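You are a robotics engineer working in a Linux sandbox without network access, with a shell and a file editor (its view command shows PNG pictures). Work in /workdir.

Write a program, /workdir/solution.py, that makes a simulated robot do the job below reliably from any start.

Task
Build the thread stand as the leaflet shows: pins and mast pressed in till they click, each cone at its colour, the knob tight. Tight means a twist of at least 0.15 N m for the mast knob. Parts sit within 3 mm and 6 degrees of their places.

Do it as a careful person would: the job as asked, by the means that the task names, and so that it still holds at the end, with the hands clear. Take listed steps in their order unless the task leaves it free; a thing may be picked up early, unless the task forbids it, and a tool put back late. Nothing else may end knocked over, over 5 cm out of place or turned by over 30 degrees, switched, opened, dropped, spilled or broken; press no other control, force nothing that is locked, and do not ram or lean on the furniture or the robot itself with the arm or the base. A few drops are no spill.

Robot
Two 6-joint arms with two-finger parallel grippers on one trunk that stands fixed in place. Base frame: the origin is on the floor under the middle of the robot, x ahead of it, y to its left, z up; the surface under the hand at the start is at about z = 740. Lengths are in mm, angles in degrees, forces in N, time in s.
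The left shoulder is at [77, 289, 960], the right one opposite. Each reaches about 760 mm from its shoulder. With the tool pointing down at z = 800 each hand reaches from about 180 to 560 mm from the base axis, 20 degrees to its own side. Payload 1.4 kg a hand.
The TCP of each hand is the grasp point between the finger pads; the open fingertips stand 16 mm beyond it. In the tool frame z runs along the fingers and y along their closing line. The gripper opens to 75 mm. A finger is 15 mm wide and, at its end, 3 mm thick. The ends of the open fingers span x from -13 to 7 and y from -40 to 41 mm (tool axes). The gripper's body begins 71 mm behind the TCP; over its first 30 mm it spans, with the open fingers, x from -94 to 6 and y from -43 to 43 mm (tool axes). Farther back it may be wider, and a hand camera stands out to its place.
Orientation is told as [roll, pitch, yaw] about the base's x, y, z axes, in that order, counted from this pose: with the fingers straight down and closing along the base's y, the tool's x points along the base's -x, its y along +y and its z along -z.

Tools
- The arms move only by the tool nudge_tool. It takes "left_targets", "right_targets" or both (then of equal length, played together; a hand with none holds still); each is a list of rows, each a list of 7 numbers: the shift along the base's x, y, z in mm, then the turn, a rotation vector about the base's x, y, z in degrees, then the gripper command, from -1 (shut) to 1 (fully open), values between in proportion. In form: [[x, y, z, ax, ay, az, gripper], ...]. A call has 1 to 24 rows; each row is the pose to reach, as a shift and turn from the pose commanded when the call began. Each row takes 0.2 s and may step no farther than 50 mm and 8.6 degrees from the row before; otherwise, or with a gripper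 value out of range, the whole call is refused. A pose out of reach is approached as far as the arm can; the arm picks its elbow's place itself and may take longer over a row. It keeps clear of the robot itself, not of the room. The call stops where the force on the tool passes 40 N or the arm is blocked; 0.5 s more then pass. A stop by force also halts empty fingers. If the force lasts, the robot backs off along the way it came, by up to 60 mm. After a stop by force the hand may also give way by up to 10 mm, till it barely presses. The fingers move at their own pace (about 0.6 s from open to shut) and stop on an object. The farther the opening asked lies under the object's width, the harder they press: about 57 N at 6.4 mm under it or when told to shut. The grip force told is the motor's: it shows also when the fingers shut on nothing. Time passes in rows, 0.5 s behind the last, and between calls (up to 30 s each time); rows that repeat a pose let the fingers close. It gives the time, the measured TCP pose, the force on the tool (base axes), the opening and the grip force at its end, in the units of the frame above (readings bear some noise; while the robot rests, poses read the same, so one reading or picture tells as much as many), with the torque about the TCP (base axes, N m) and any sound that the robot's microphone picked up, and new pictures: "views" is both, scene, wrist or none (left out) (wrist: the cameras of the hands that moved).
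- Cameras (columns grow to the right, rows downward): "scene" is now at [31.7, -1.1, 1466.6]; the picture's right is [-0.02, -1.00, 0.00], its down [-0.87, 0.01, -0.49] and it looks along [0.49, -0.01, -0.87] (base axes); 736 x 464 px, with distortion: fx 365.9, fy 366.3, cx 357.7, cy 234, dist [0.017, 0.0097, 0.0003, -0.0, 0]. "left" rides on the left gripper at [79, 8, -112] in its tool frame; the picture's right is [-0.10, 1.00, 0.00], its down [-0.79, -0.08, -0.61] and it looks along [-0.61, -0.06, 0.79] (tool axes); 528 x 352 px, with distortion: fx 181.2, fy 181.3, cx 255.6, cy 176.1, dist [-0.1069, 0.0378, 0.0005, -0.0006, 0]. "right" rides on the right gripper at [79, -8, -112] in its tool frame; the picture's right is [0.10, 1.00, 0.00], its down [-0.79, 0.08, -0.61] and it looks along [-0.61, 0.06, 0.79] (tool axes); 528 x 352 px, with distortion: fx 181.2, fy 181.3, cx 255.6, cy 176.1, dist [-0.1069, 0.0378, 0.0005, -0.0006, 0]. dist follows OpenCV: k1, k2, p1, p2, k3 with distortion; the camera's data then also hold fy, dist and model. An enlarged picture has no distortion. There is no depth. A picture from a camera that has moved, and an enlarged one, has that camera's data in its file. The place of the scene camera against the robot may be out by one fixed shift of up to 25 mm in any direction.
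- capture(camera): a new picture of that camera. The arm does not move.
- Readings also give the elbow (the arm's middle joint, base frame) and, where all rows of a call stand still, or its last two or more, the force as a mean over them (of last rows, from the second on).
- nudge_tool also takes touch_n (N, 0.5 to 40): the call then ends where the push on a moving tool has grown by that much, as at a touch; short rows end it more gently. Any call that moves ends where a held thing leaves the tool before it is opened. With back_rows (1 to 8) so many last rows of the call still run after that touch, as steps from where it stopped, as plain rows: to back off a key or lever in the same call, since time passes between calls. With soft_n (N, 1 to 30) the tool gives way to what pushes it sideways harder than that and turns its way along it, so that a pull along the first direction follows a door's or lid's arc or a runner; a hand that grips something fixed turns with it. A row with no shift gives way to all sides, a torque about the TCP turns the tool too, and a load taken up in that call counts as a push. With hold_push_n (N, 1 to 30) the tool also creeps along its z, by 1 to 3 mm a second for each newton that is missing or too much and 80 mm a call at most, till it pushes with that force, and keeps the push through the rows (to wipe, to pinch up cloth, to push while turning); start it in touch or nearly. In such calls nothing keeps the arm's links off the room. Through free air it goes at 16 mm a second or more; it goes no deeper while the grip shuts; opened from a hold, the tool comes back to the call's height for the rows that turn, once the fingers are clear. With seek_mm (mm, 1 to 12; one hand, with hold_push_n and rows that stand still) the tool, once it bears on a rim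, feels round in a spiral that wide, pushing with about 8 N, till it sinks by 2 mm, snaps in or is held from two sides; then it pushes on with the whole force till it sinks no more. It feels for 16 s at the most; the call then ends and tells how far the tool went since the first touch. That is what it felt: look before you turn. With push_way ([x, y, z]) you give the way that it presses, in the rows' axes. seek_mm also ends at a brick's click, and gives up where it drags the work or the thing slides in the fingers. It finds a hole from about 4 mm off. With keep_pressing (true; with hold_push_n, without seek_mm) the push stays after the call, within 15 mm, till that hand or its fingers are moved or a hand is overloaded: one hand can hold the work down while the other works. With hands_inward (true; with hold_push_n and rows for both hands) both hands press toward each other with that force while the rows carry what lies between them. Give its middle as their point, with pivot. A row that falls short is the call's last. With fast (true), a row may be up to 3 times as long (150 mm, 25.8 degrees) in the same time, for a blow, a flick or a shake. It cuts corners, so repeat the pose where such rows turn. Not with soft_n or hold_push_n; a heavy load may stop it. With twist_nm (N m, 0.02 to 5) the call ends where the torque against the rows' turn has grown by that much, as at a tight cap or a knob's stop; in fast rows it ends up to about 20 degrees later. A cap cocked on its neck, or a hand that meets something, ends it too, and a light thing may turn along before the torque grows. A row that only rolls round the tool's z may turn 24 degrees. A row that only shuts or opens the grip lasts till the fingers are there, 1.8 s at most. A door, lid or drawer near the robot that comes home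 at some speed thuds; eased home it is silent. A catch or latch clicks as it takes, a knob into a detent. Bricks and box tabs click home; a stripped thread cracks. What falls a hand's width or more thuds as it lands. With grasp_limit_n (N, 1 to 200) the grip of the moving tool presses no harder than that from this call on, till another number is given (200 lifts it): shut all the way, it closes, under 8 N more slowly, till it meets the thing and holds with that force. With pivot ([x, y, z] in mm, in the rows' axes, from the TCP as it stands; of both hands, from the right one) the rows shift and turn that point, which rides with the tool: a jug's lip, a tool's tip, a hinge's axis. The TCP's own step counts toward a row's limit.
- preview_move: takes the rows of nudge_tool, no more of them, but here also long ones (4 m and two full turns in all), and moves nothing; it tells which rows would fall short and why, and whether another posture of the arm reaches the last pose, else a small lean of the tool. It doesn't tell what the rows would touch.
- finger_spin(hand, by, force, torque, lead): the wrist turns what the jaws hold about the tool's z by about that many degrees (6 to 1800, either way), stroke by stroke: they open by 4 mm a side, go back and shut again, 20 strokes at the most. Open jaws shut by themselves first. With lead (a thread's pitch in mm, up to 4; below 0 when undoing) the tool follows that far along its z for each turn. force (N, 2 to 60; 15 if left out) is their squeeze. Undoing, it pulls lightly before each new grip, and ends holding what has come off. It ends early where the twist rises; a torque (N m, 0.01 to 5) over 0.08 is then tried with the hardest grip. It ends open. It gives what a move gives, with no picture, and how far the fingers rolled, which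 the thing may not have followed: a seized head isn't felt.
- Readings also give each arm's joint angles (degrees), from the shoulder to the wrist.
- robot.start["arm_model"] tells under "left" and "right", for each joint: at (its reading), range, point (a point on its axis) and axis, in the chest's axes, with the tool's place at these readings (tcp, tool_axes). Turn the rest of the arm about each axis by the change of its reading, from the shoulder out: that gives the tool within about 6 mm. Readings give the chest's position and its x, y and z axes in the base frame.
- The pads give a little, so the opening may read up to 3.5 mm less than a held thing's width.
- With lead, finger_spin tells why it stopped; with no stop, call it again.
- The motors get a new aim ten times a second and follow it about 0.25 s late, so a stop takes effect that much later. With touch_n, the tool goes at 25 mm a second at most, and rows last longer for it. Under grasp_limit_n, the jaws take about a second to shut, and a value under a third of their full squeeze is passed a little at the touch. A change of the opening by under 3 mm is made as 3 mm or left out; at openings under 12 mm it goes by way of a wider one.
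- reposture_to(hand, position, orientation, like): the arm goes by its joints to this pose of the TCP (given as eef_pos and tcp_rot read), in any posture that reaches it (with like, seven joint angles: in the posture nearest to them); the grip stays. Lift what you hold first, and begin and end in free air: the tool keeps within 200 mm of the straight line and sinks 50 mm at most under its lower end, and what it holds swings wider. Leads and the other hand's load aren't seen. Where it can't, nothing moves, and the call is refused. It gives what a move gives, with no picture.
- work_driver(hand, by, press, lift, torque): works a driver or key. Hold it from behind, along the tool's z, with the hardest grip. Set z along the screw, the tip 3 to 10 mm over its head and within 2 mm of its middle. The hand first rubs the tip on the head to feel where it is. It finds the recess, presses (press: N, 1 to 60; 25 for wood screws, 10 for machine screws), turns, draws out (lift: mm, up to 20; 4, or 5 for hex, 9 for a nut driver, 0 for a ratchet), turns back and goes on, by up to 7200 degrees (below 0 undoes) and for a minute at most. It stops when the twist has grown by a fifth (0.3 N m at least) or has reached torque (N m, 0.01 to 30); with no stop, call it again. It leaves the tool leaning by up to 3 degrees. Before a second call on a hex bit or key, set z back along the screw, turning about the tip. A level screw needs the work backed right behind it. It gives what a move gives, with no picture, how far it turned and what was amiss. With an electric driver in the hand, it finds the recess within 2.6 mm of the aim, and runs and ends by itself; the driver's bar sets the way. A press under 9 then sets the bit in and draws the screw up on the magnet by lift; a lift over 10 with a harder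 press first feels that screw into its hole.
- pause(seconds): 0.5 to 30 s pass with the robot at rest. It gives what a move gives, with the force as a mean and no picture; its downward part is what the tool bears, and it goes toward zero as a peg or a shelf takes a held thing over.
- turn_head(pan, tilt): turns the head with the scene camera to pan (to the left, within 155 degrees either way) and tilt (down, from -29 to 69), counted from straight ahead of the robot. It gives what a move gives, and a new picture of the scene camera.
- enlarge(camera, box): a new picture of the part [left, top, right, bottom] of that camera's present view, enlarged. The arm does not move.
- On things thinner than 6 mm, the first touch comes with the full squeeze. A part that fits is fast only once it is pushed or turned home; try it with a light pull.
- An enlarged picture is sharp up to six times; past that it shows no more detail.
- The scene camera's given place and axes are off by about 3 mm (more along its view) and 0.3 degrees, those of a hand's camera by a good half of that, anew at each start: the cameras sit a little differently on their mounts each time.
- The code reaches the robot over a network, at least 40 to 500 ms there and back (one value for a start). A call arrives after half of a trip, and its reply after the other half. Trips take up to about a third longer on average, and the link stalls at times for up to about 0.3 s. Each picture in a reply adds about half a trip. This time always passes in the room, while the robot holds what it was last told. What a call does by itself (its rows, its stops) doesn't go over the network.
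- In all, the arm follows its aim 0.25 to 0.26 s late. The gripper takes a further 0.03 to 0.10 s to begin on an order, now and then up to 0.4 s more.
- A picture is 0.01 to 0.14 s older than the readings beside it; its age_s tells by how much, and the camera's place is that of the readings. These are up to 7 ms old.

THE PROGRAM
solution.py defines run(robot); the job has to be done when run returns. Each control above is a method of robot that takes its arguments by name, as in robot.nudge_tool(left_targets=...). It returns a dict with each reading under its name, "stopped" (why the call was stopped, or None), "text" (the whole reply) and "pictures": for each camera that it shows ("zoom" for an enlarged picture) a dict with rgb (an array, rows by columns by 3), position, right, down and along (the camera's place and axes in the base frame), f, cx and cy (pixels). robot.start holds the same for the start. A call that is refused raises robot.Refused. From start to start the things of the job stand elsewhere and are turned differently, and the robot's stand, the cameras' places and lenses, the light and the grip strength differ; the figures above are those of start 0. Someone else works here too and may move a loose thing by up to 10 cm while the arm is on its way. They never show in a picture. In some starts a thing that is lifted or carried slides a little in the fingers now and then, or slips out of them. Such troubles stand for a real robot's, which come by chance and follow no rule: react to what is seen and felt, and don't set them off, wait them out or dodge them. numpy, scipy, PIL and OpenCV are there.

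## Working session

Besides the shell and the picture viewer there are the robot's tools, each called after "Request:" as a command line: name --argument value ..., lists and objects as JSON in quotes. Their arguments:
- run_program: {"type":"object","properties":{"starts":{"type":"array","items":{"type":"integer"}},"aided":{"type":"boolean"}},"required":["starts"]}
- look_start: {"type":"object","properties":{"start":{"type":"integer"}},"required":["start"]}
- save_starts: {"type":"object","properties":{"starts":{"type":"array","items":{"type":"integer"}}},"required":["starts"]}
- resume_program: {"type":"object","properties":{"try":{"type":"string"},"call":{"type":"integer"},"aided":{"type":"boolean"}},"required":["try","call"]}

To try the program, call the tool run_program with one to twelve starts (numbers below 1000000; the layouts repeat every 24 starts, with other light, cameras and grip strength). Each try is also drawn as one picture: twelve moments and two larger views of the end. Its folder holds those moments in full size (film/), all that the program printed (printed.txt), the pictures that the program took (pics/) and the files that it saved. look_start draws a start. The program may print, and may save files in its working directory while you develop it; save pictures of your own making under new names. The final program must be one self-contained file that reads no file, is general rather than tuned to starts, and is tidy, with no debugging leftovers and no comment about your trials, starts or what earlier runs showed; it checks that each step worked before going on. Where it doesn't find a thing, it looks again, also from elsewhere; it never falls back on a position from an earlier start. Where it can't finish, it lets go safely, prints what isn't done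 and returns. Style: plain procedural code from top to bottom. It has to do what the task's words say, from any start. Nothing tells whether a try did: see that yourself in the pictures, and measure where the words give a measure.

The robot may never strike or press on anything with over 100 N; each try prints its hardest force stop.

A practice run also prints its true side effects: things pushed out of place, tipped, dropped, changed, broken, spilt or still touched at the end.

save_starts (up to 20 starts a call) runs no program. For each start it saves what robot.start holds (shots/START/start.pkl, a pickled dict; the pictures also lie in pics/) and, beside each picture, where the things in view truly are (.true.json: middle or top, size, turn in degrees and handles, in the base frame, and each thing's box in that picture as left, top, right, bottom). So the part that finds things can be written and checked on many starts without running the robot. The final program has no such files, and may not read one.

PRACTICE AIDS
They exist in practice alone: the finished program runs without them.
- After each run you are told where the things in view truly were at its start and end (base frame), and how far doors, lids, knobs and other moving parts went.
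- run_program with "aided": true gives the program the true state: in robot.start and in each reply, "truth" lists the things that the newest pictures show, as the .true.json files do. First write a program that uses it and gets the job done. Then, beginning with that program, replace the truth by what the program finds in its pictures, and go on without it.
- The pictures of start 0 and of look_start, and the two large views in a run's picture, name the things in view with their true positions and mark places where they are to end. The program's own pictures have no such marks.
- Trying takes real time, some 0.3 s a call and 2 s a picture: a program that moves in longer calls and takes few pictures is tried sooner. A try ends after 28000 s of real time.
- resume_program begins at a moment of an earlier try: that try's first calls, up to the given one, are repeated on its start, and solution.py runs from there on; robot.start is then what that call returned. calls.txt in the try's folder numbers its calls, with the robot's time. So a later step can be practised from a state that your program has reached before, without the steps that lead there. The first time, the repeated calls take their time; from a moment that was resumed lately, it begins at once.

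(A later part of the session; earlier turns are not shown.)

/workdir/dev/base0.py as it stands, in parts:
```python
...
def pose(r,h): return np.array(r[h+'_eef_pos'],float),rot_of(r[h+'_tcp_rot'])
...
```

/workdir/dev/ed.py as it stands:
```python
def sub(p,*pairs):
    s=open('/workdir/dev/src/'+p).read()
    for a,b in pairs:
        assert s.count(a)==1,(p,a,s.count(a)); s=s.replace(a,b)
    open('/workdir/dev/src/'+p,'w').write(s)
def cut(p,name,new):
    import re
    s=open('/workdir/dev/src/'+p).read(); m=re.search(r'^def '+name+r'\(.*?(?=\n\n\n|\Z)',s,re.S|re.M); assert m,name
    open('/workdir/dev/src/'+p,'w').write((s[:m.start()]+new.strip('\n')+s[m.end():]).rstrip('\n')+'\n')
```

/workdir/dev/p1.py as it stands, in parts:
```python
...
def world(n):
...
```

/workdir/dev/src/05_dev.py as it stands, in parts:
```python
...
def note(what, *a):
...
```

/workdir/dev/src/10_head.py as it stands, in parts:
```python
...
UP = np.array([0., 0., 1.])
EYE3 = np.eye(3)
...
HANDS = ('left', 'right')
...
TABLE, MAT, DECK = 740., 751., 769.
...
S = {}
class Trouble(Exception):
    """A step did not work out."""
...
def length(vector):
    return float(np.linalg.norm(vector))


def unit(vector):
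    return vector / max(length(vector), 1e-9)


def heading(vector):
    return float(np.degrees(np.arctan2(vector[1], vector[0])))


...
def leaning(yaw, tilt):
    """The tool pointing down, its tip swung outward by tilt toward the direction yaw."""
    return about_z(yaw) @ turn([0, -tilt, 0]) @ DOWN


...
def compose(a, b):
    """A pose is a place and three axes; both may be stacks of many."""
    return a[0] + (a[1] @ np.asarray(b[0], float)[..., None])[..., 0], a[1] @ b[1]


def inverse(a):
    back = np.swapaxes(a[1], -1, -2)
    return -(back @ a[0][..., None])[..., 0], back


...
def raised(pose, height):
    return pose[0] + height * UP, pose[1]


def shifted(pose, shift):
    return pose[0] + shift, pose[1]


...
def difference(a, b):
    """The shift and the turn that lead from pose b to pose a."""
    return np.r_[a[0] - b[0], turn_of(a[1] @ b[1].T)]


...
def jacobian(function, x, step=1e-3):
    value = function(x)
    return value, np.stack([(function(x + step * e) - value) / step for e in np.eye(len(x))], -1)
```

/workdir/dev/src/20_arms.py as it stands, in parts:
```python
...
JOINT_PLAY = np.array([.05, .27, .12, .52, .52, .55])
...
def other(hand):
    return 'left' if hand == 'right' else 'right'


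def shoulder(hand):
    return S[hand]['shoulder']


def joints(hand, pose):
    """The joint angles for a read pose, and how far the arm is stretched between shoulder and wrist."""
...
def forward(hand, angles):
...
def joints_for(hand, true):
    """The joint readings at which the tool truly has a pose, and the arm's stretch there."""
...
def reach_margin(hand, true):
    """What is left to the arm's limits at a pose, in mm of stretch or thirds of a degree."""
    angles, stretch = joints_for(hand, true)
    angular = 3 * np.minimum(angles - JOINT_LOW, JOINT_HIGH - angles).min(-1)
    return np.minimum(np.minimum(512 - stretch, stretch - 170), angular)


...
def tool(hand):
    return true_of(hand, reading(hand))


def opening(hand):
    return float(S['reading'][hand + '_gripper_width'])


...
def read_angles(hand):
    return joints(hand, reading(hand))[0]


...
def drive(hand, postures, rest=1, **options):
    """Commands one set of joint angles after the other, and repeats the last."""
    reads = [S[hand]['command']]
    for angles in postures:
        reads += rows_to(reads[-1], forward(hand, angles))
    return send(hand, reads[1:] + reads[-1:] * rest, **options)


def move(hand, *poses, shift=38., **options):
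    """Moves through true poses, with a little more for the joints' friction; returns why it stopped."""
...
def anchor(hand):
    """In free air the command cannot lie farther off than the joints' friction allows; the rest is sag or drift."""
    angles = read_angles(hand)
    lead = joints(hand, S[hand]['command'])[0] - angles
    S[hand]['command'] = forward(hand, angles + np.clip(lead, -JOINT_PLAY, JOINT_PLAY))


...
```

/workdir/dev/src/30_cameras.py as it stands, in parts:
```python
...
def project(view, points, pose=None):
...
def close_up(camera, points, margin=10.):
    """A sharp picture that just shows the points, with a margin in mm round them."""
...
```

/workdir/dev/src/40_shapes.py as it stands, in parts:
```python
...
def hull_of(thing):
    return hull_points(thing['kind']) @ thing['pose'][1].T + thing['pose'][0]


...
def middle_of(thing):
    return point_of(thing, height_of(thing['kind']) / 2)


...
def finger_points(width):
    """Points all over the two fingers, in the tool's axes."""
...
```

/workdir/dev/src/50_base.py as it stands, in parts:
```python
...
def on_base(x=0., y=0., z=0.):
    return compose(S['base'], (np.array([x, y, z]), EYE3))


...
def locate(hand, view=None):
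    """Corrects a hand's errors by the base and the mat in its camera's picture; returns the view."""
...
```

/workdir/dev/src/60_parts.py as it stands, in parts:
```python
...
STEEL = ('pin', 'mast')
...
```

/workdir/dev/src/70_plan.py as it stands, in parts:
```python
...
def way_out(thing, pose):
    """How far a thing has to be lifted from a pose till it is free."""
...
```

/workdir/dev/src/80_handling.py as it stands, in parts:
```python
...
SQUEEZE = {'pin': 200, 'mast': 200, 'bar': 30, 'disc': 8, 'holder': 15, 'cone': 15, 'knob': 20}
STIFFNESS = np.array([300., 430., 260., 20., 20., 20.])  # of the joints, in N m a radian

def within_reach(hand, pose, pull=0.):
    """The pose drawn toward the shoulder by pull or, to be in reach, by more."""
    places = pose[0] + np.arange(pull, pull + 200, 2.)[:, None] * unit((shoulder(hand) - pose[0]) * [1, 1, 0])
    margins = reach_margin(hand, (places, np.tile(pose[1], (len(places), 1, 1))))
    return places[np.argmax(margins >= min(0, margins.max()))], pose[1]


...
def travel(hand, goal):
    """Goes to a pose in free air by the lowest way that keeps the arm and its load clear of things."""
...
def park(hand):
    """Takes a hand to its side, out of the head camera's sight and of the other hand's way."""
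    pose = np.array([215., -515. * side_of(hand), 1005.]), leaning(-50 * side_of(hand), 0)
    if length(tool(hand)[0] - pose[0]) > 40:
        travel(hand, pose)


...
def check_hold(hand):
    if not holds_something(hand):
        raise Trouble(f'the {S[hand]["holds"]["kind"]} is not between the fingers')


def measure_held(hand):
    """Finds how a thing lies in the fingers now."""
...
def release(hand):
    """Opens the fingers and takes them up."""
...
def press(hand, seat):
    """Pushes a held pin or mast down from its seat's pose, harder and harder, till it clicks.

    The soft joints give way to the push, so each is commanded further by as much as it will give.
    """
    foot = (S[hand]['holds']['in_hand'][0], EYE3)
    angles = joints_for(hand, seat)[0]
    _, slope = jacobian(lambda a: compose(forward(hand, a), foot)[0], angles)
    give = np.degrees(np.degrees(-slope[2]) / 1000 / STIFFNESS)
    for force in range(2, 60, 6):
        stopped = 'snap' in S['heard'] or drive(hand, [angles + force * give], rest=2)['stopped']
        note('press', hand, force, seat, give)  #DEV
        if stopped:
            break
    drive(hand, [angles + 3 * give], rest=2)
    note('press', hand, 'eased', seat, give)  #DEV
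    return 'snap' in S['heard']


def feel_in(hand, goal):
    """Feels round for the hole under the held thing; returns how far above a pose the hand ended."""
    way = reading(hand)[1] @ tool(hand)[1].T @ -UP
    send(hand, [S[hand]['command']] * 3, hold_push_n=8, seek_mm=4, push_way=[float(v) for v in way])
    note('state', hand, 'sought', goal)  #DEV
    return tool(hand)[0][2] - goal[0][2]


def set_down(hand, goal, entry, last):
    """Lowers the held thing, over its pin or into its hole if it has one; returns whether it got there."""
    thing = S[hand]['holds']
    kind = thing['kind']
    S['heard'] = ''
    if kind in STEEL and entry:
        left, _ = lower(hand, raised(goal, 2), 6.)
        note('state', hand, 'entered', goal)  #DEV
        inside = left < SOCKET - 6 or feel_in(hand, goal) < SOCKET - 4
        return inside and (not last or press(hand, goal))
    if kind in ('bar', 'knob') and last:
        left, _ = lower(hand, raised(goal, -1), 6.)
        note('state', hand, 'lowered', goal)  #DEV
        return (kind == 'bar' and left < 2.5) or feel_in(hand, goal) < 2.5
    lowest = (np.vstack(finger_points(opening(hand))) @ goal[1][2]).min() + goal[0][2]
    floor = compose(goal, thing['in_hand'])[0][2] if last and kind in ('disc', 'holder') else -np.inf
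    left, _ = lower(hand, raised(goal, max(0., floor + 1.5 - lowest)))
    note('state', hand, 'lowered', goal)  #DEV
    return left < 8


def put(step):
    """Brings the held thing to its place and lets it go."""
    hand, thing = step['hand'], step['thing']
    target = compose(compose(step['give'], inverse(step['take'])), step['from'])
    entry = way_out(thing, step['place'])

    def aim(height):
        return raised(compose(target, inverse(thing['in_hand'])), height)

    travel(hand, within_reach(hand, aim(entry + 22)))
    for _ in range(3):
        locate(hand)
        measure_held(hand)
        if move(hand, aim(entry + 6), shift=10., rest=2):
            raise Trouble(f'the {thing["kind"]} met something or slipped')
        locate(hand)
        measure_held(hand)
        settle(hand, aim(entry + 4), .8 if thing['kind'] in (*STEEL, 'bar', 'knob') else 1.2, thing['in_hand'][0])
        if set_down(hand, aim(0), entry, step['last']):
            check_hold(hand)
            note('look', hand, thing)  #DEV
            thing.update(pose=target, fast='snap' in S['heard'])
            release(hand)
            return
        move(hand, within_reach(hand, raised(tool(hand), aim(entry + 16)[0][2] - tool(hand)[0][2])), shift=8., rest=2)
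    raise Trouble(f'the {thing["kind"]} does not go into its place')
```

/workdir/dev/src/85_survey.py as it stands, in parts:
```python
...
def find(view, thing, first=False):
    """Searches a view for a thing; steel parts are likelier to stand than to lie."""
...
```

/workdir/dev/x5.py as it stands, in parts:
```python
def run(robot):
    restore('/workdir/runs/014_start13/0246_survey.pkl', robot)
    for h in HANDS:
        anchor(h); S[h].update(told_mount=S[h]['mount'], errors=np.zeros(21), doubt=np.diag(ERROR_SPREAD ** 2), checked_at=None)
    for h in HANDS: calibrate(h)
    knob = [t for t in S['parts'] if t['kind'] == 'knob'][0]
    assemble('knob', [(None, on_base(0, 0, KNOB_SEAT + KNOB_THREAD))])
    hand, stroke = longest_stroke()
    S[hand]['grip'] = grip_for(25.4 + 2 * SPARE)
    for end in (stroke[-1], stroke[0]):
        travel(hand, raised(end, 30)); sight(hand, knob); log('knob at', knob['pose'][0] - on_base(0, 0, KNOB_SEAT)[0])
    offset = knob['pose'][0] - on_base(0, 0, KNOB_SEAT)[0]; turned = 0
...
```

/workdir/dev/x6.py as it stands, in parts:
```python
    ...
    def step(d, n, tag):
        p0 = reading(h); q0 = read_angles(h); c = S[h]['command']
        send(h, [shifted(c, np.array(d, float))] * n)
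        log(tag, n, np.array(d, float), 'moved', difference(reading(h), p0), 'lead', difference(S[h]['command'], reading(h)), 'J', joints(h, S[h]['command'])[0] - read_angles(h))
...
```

View /tmp/a.png

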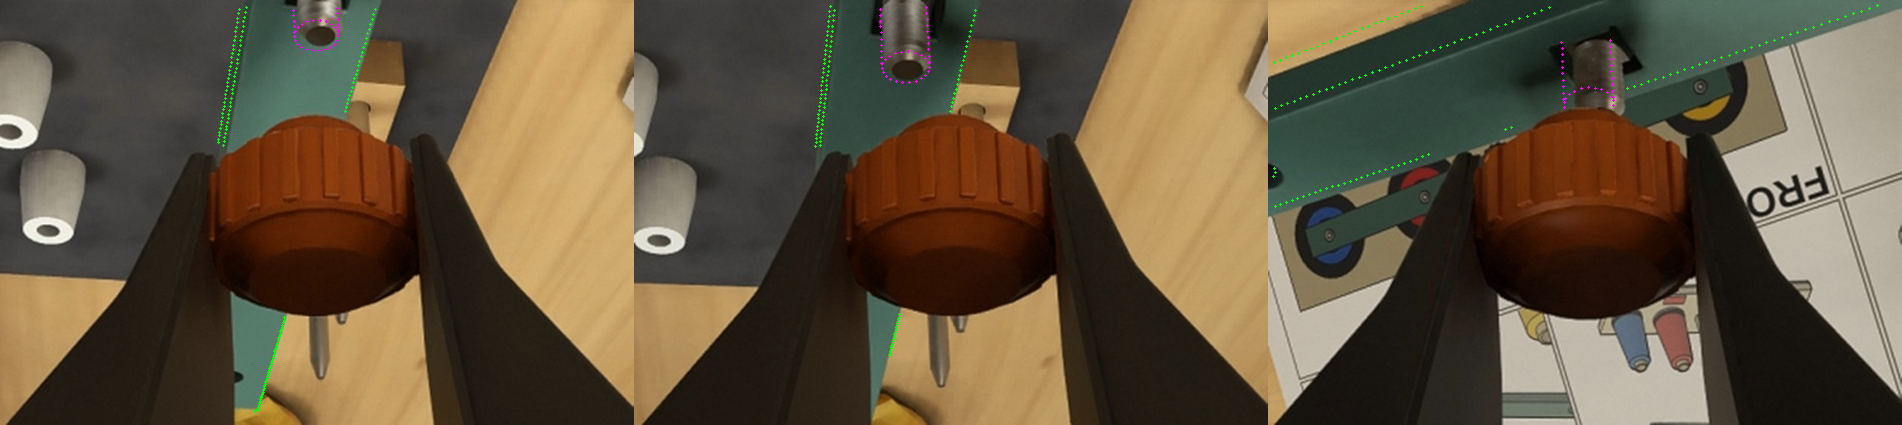

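```bash
cd /workdir/dev; python3 - <<'EOF'
from ed import *
cut('20_arms.py','settle','''
def miss_of(hand, goal, point):
    """The way from a point of the tool to where a pose would have it."""
    return compose(goal, (point, EYE3))[0] - compose(tool(hand), (point, EYE3))[0]


def joint_slopes(hand, angles, point):
    """How a point of the tool moves with each joint, in mm a degree."""
    return jacobian(lambda a: compose(forward(hand, a), (point, EYE3))[0], angles)[1]


def settle(hand, goal, within=1., point=(0, 0, 0), along=UP, tries=12):
    """Creeps up to a true pose till a point of the tool is near a line through its place, or the tool touches.

    The wrist's joints stick too much for small steps, so these are left to the first three.
    """
    for attempt in range(tries):
        anchor(hand)
        angles, miss = read_angles(hand), miss_of(hand, goal, point)
        askew = length(difference(goal, tool(hand))[3:]) > 1.2 + attempt / 10
        if length(miss - miss[2] * along) < within + attempt / 15 and abs(miss[2]) < 1.5 + attempt / 10 and not askew:
            break
        way = joints_for(hand, goal)[0] - angles
        if not askew:
            way = np.r_[.8 * np.linalg.solve(joint_slopes(hand, angles, point)[:, :3], miss), 0, 0, 0]
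        if drive(hand, [angles + way + JOINT_PLAY * np.clip(way / .1, -1, 1)], rest=2, touch_n=10)['stopped']:
            break
    note('settle', hand, attempt, miss - miss[2] * along, miss[2], difference(goal, tool(hand))[3:])  #DEV
''')
cut('80_handling.py','lower','''
def lower(hand, goal, point=(0, 0, 0), touch=9.):
    """Takes a point of the tool gently down as for a pose; returns how much is left, and whether it touched."""
    goal = shifted(tool(hand), miss_of(hand, goal, point))
    for _ in range(4):
        before = tool(hand)[0][2]
        stopped = move(hand, goal, shift=5., touch_n=touch)
        left = -miss_of(hand, goal, point)[2]
        if not stopped or left < 1.5 or before - tool(hand)[0][2] < 1.5:
            break
    return left, bool(stopped)
''')
sub('80_handling.py',("""    foot = (S[hand]['holds']['in_hand'][0], EYE3)
    angles = joints_for(hand, seat)[0]
    _, slope = jacobian(lambda a: compose(forward(hand, a), foot)[0], angles)
    give = np.degrees(np.degrees(-slope[2]) / 1000 / STIFFNESS)
""","""    angles = joints_for(hand, seat)[0]
    give = np.degrees(np.degrees(-joint_slopes(hand, angles, S[hand]['holds']['in_hand'][0])[2]) / 1000 / STIFFNESS)
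"""),("    return tool(hand)[0][2] - goal[0][2]\n","    return -miss_of(hand, goal, S[hand]['holds']['in_hand'][0])[2]\n"),
("def set_down(",'''def dip(hand, mouth):
    """Lines the held thing up over its hole or pin and dips it in; returns whether it went in.

    The shoulder dips it alone, as the other joints would stick and jerk.
    """
    kind, foot = S[hand]['holds']['kind'], S[hand]['holds']['in_hand'][0]
    way = joint_slopes(hand, read_angles(hand), foot)[:, 1]
    along = way / way[2]
    settle(hand, shifted(mouth, 3.5 * along), AIM.get(kind, 1.3), foot, along)
    command, depth = joints(hand, S[hand]['command'])[0], 4.5 - miss_of(hand, mouth, foot)[2]
    ahead = command[1] - read_angles(hand)[1]
    steps = np.linspace(.4, 1, 3) * (JOINT_PLAY[1] - ahead - depth / way[2])
    drive(hand, [command + [0, step, 0, 0, 0, 0] for step in steps], touch_n=6.)
    miss = miss_of(hand, mouth, foot)
    note('say', 'dip', miss, S['reading'][hand + '_force'])  #DEV
    return miss[2] > 1.4 and (kind != 'knob' or length(miss[:2]) < 1.8)


def set_down('''),
("STIFFNESS = ","AIM = {'pin': .9, 'mast': .7, 'bar': .8, 'knob': .6}\nSTIFFNESS = "))
cut('80_handling.py','set_down','''
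def set_down(hand, goal, entry, last):
    """Lowers the held thing, over its pin or into its hole if it has one; returns whether it got there."""
    kind, foot = S[hand]['holds']['kind'], S[hand]['holds']['in_hand'][0]
    S['heard'] = ''
    if not entry:
        settle(hand, raised(goal, 5), 1.5, foot)
    elif not dip(hand, raised(goal, entry)) and (kind not in STEEL or feel_in(hand, goal) > entry - 4):
        return False
    if kind in STEEL and entry:
        left, _ = lower(hand, raised(goal, 2), foot, 6.)
        note('state', hand, 'entered', goal)  #DEV
        return (left < 6 or feel_in(hand, goal) < 8) and (not last or press(hand, goal))
    if kind in ('bar', 'knob') and last:
        left, _ = lower(hand, raised(goal, -1), foot, 6.)
        note('state', hand, 'lowered', goal)  #DEV
        return left < 2.3 or (kind == 'bar' and feel_in(hand, goal) < 1)
    lowest = (np.vstack(finger_points(opening(hand))) @ goal[1][2]).min() + goal[0][2]
    floor = compose(goal, (foot, EYE3))[0][2] if last and kind in ('disc', 'holder') else -np.inf
    left, _ = lower(hand, raised(goal, max(0., floor + 1.5 - lowest)), foot)
    note('state', hand, 'lowered', goal)  #DEV
    return left < 8
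''')
cut('80_handling.py','put','''
def put(step):
    """Brings the held thing to its place and lets it go."""
    hand, thing = step['hand'], step['thing']
    target = compose(compose(step['give'], inverse(step['take'])), step['from'])
    entry = way_out(thing, step['place'])

    def aim(height):
        return raised(compose(target, inverse(thing['in_hand'])), height)

    travel(hand, within_reach(hand, aim(entry + 22)))
    locate(hand)
    measure_held(hand)
    for _ in range(8 if thing['kind'] == 'knob' else 4):
        if move(hand, aim(entry + 7), shift=8., rest=2):
            raise Trouble(f'the {thing["kind"]} met something or slipped')
        locate(hand)
        measure_held(hand)
        if set_down(hand, aim(0), entry, step['last']):
            check_hold(hand)
            note('look', hand, thing)  #DEV
            thing.update(pose=target, fast='snap' in S['heard'])
            release(hand)
            return
        move(hand, raised(tool(hand), aim(entry + 10)[0][2] - tool(hand)[0][2]), shift=8.)
    raise Trouble(f'the {thing["kind"]} does not go into its place')
''')
cut('85_survey.py','hunt','''
def lookout(hand, spot):
    """A pose from which a hand's camera sees a spot well clear of the fingers."""
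    eye, axes = S[hand]['mount']
    ray = unit(axes @ [0, -.5, 1])
    poses = []
    for tilt, height in itertools.product(range(-15, 41, 5), (990, 1030, 1070)):
        turned = leaning(heading(spot - shoulder(hand)), tilt)
        sight = turned @ ray
        poses.append((spot + sight * (height - spot[2]) / sight[2] - turned @ eye, turned))
    return within_reach(hand, max(poses, key=lambda pose: min(reach_margin(hand, pose), 25) + 30 * -(pose[1] @ ray)[2]))


def hunt(thing):
    """Looks for a thing with the hand cameras, first where the head camera saw something like it."""
    spots = [on_base(x, y, MAT - DECK)[0] for y in (-130, -390, 130, 390) for x in (110, -50, -200)]
    if thing['pose'] is not None:
        spots.insert(0, middle_of(thing))
    for spot in spots:
        hand = min(HANDS, key=lambda side: length(spot - shoulder(side)))
        park(other(hand))
        travel(hand, lookout(hand, spot))
        locate(hand)
        if find(close_up(hand, spot, 110), thing) > .52:
            view = close_up(hand, hull_of(thing), 40)
            thing.update(score=find(view, thing), view=view, seen=None)
            note('view', 'hunt', view, [thing])  #DEV
            if thing['score'] > .6:
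                thing['score'] = 1.
                return
    raise Trouble(f'a {thing["kind"]} is not to be found')
''')
s=open('x5.py').read()
s=s.replace("anchor(h); S[h].update(","anchor(h); S[h].update(grip=1., ")
open('x5.py','w').write(s)
EOF
cat > k3.py <<'EOF'
from p1 import *
for n in (7,13,3):
    world(n)
    for spot in [on_base(x, y, MAT - DECK)[0] for y in (-130, -390, 130, 390) for x in (110, -50, -200)]:
        h = min(HANDS, key=lambda side: length(spot - shoulder(side))); p=lookout(h,spot); c=compose(p,S[h]['mount'])
        print(n,spot,h,p[0],round(np.degrees(np.arccos(-p[1][2,2]))),reach_margin(h,p).round(),project(S[h]['lens'],spot,c))
EOF
python3 k3.py | sed -n '1,24p'; python3 mock.py 13; ./build.sh x5.py
```

```text
7 [ 700. -170.  751.] right [ 547.6 -201.2 1011.9] 30 26.0 [255.6  87.7]
7 [ 540. -170.  751.] right [ 526.5 -170.9  901.9] 15 31.0 [255.6  87.7]
7 [ 390. -170.  751.] right [ 427.9 -151.7  871.6] 5 44.0 [255.6  87.7]
7 [ 700. -430.  751.] right [ 547.6 -399.3 1011.9] 30 26.0 [255.6  87.7]
7 [ 540. -430.  751.] right [ 527.9 -424.   901.9] 15 31.0 [255.6  87.7]
7 [ 390. -430.  751.] right [ 430.2 -442.5  871.6] 5 44.0 [255.6  87.7]
7 [700.  90. 751.] left [586.9 125.8 943.4] 35 33.0 [255.6  87.7]
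7 [540.  90. 751.] left [510.7 100.1 911.4] 20 39.0 [255.6  87.7]
7 [390.  90. 751.] left [415.9  69.8 877.4] 0 37.0 [255.6  87.7]
7 [700. 350. 751.] left [582.2 340.  972.3] 30 26.0 [255.6  87.7]
7 [540. 350. 751.] left [529.2 346.1 901.9] 15 42.0 [255.6  87.7]
7 [390. 350. 751.] left [444.1 354.9 865.3] 10 29.0 [255.6  87.7]
13 [550. -70. 751.] right [497.4 -91.7 951.3] 20 29.0 [255.6  87.7]
13 [390. -70. 751.] right [413.1 -48.7 877.7] 0 28.0 [255.6  87.7]
13 [240. -70. 751.] right [269.  -25.7 865.8] 10 53.0 [255.6  87.7]
13 [ 550. -330.  751.] right [ 537.5 -325.4  901.9] 15 36.0 [255.6  87.7]
13 [ 390. -330.  751.] right [ 442.9 -330.4  865.8] 10 31.0 [255.6  87.7]
13 [ 240. -330.  751.] right [ 292.8 -334.3  865.8] 10 89.0 [255.6  87.7]
13 [550. 190. 751.] left [537.3 189.4 901.9] 15 25.0 [255.6  87.7]
13 [390. 190. 751.] left [429.5 172.8 871.1] 5 48.0 [255.6  87.7]
13 [240. 190. 751.] left [283.4 159.  865.5] 10 82.0 [255.6  87.7]
13 [550. 450. 751.] left [520.1 437.6 911.4] 20 51.0 [255.6  87.7]
13 [390. 450. 751.] left [430.6 464.3 871.1] 5 38.0 [255.6  87.7]
13 [240. 450. 751.] left [283.3 481.2 865.5] 10 75.0 [255.6  87.7]
== 13
   pin L8(t45m44>t45m73)   pin R7(t30m170>t30m48)   pin R7(t30m168>t30m118)   pin R7(t23m129>t23m126)   disc L8(t20m52>t20m50)   disc L8(t15m62>t15m73)   disc L8(t5m34>t5m84)   disc L8(t5m49>t5m76)   holder L8(t30m54>t30m127)   holder R8(t30m65>t30m55)   holder R8(t15m69>t15m60)   holder R9(t8m122>t8m68)   blue L7(t30m157>t30m82)   red L7(t30m90>t30m126)   green L7(t23m83>t23m147)   yellow L7(t30m113>t30m148)   mast R9(t30m51>t30m44)    travel right 1120 80 -2.9913678719384755 19
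   bar L10(t20m75>t20m65)   knob L9(t23m83>t23m60)
  rows 2248 calls 299 cpu 20
```

```bash
cd /workdir; ls; ls dev dev/src; wc -l dev/src/*; cat dev/x5.py; cat dev/build.sh
```

```text
dev
pics
runs
shots
solution.py
start0
dev:
a.png
b.png
base0.py
build.sh
cal.pkl
d1.py
d2.py
d3.py
d4.py
d5.py
d6.py
e1.py
e2.py
e3.py
e4.py
ed.py
edge0.py
f1.py
f2.py
f3.py
f4.py
k1.py
k2.py
k3.py
kin0.py
m0.png
m1.png
m2.png
m3.png
meas.py
mock.py
mont.py
off.py
p1.py
q.py
src
t1.py
t2.py
t3.py
t4.py
t5.py
t6.py
t7.py
t8.py
t9.py
tab.py
v.py
x1.py
x2.py
x3.py
x4.py
x5.py
x6.py
x_common.py

dev/src:
05_dev.py
10_head.py
20_arms.py
30_cameras.py
40_shapes.py
50_base.py
60_parts.py
70_plan.py
80_handling.py
85_survey.py
88_knob.py
90_job.py
   85 dev/src/05_dev.py
  110 dev/src/10_head.py
  192 dev/src/20_arms.py
  163 dev/src/30_cameras.py
  216 dev/src/40_shapes.py
  158 dev/src/50_base.py
  253 dev/src/60_parts.py
  140 dev/src/70_plan.py
  253 dev/src/80_handling.py
   95 dev/src/85_survey.py
   29 dev/src/88_knob.py
   94 dev/src/90_job.py
 1788 total
def run(robot):
    restore('/workdir/runs/014_start13/0246_survey.pkl', robot)
    for h in HANDS:
        anchor(h); S[h].update(grip=1., told_mount=S[h]['mount'], errors=np.zeros(21), doubt=np.diag(ERROR_SPREAD ** 2), checked_at=None)
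    for h in HANDS: calibrate(h)
    knob = [t for t in S['parts'] if t['kind'] == 'knob'][0]
    assemble('knob', [(None, on_base(0, 0, KNOB_SEAT + KNOB_THREAD))])
    hand, stroke = longest_stroke()
    S[hand]['grip'] = grip_for(25.4 + 2 * SPARE)
    for end in (stroke[-1], stroke[0]):
        travel(hand, raised(end, 30)); sight(hand, knob); log('knob at', knob['pose'][0] - on_base(0, 0, KNOB_SEAT)[0])
    offset = knob['pose'][0] - on_base(0, 0, KNOB_SEAT)[0]; turned = 0
    def truth(): log('   truth', [{k: v for k, v in t.items() if k != 'box'} for t in S.get('truth', []) if 'knob' in t['name']], [k for k in S['reading'] if 'truth' in k or 'mov' in k])
    def grab(force):
        poses = [shifted(p, offset * [1, 1, 0] + max(0, KNOB_THREAD - turned / 360) * UP) for p in stroke]
        k = min(range(len(poses)), key=lambda k: length(difference(tool(hand), poses[k])[3:]))
        move(hand, *poses[k::-1], shift=12); locate(hand); settle(hand, poses[0], 1.2)
        set_opening(hand, 0, grasp_limit_n=force); state(hand, 'shut', poses[0]); return poses
    for n in range(25):
        poses = grab(20)
        stopped = move(hand, *poses[1:], twist_nm=.25)
        k = min(range(len(poses)), key=lambda k: length(difference(tool(hand), poses[k])[3:])); turned += 6 * k
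        state(hand, f'stroke {n} {turned}', poses[k]); set_opening(hand, 38)
        if n % 3 == 0 or stopped: v = close_up(hand, hull_of(knob), 14); dump('free', v); truth()
        if stopped and turned > 1500: break
    for force in (20, 35, 200):
        poses = grab(force); v = close_up(hand, hull_of(knob), 14); dump('grab', v)
        for k in range(1, 15):
            p = between(poses[k // 3], poses[k // 3 + 1], k % 3 / 3) if k < 9 else poses[k - 5]
            drive(hand, [joints_for(hand, p)[0]]); r = S['reading']; log('  fine', force, k, difference(tool(hand), poses[0])[5], 'Tz', r[hand + '_ft_torque'], r[hand + '_force'], r[hand + '_grip_force'])
        v = close_up(hand, hull_of(knob), 14); dump('twisted', v); truth(); set_opening(hand, 38)
    move(hand, raised(tool(hand), 30)); sight(hand, knob); log('knob at', knob['pose'][0] - on_base(0, 0, KNOB_SEAT)[0]); park(hand); inspect(knob); log('knob at', knob['pose'][0] - on_base(0, 0, KNOB_SEAT)[0])
#!/bin/bash
# build.sh main.py : dev build;  build.sh final : clean build
cd /workdir/dev
if [ "$1" = final ]; then cat src/[1-9]*.py | grep -v '#DEV' > ../solution.py
else cat src/10_head.py src/05_dev.py $(ls src/[2-9]*.py) "$@" > ../solution.py; fi
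python3 -m py_compile ../solution.py; rm -rf ../__pycache__
```

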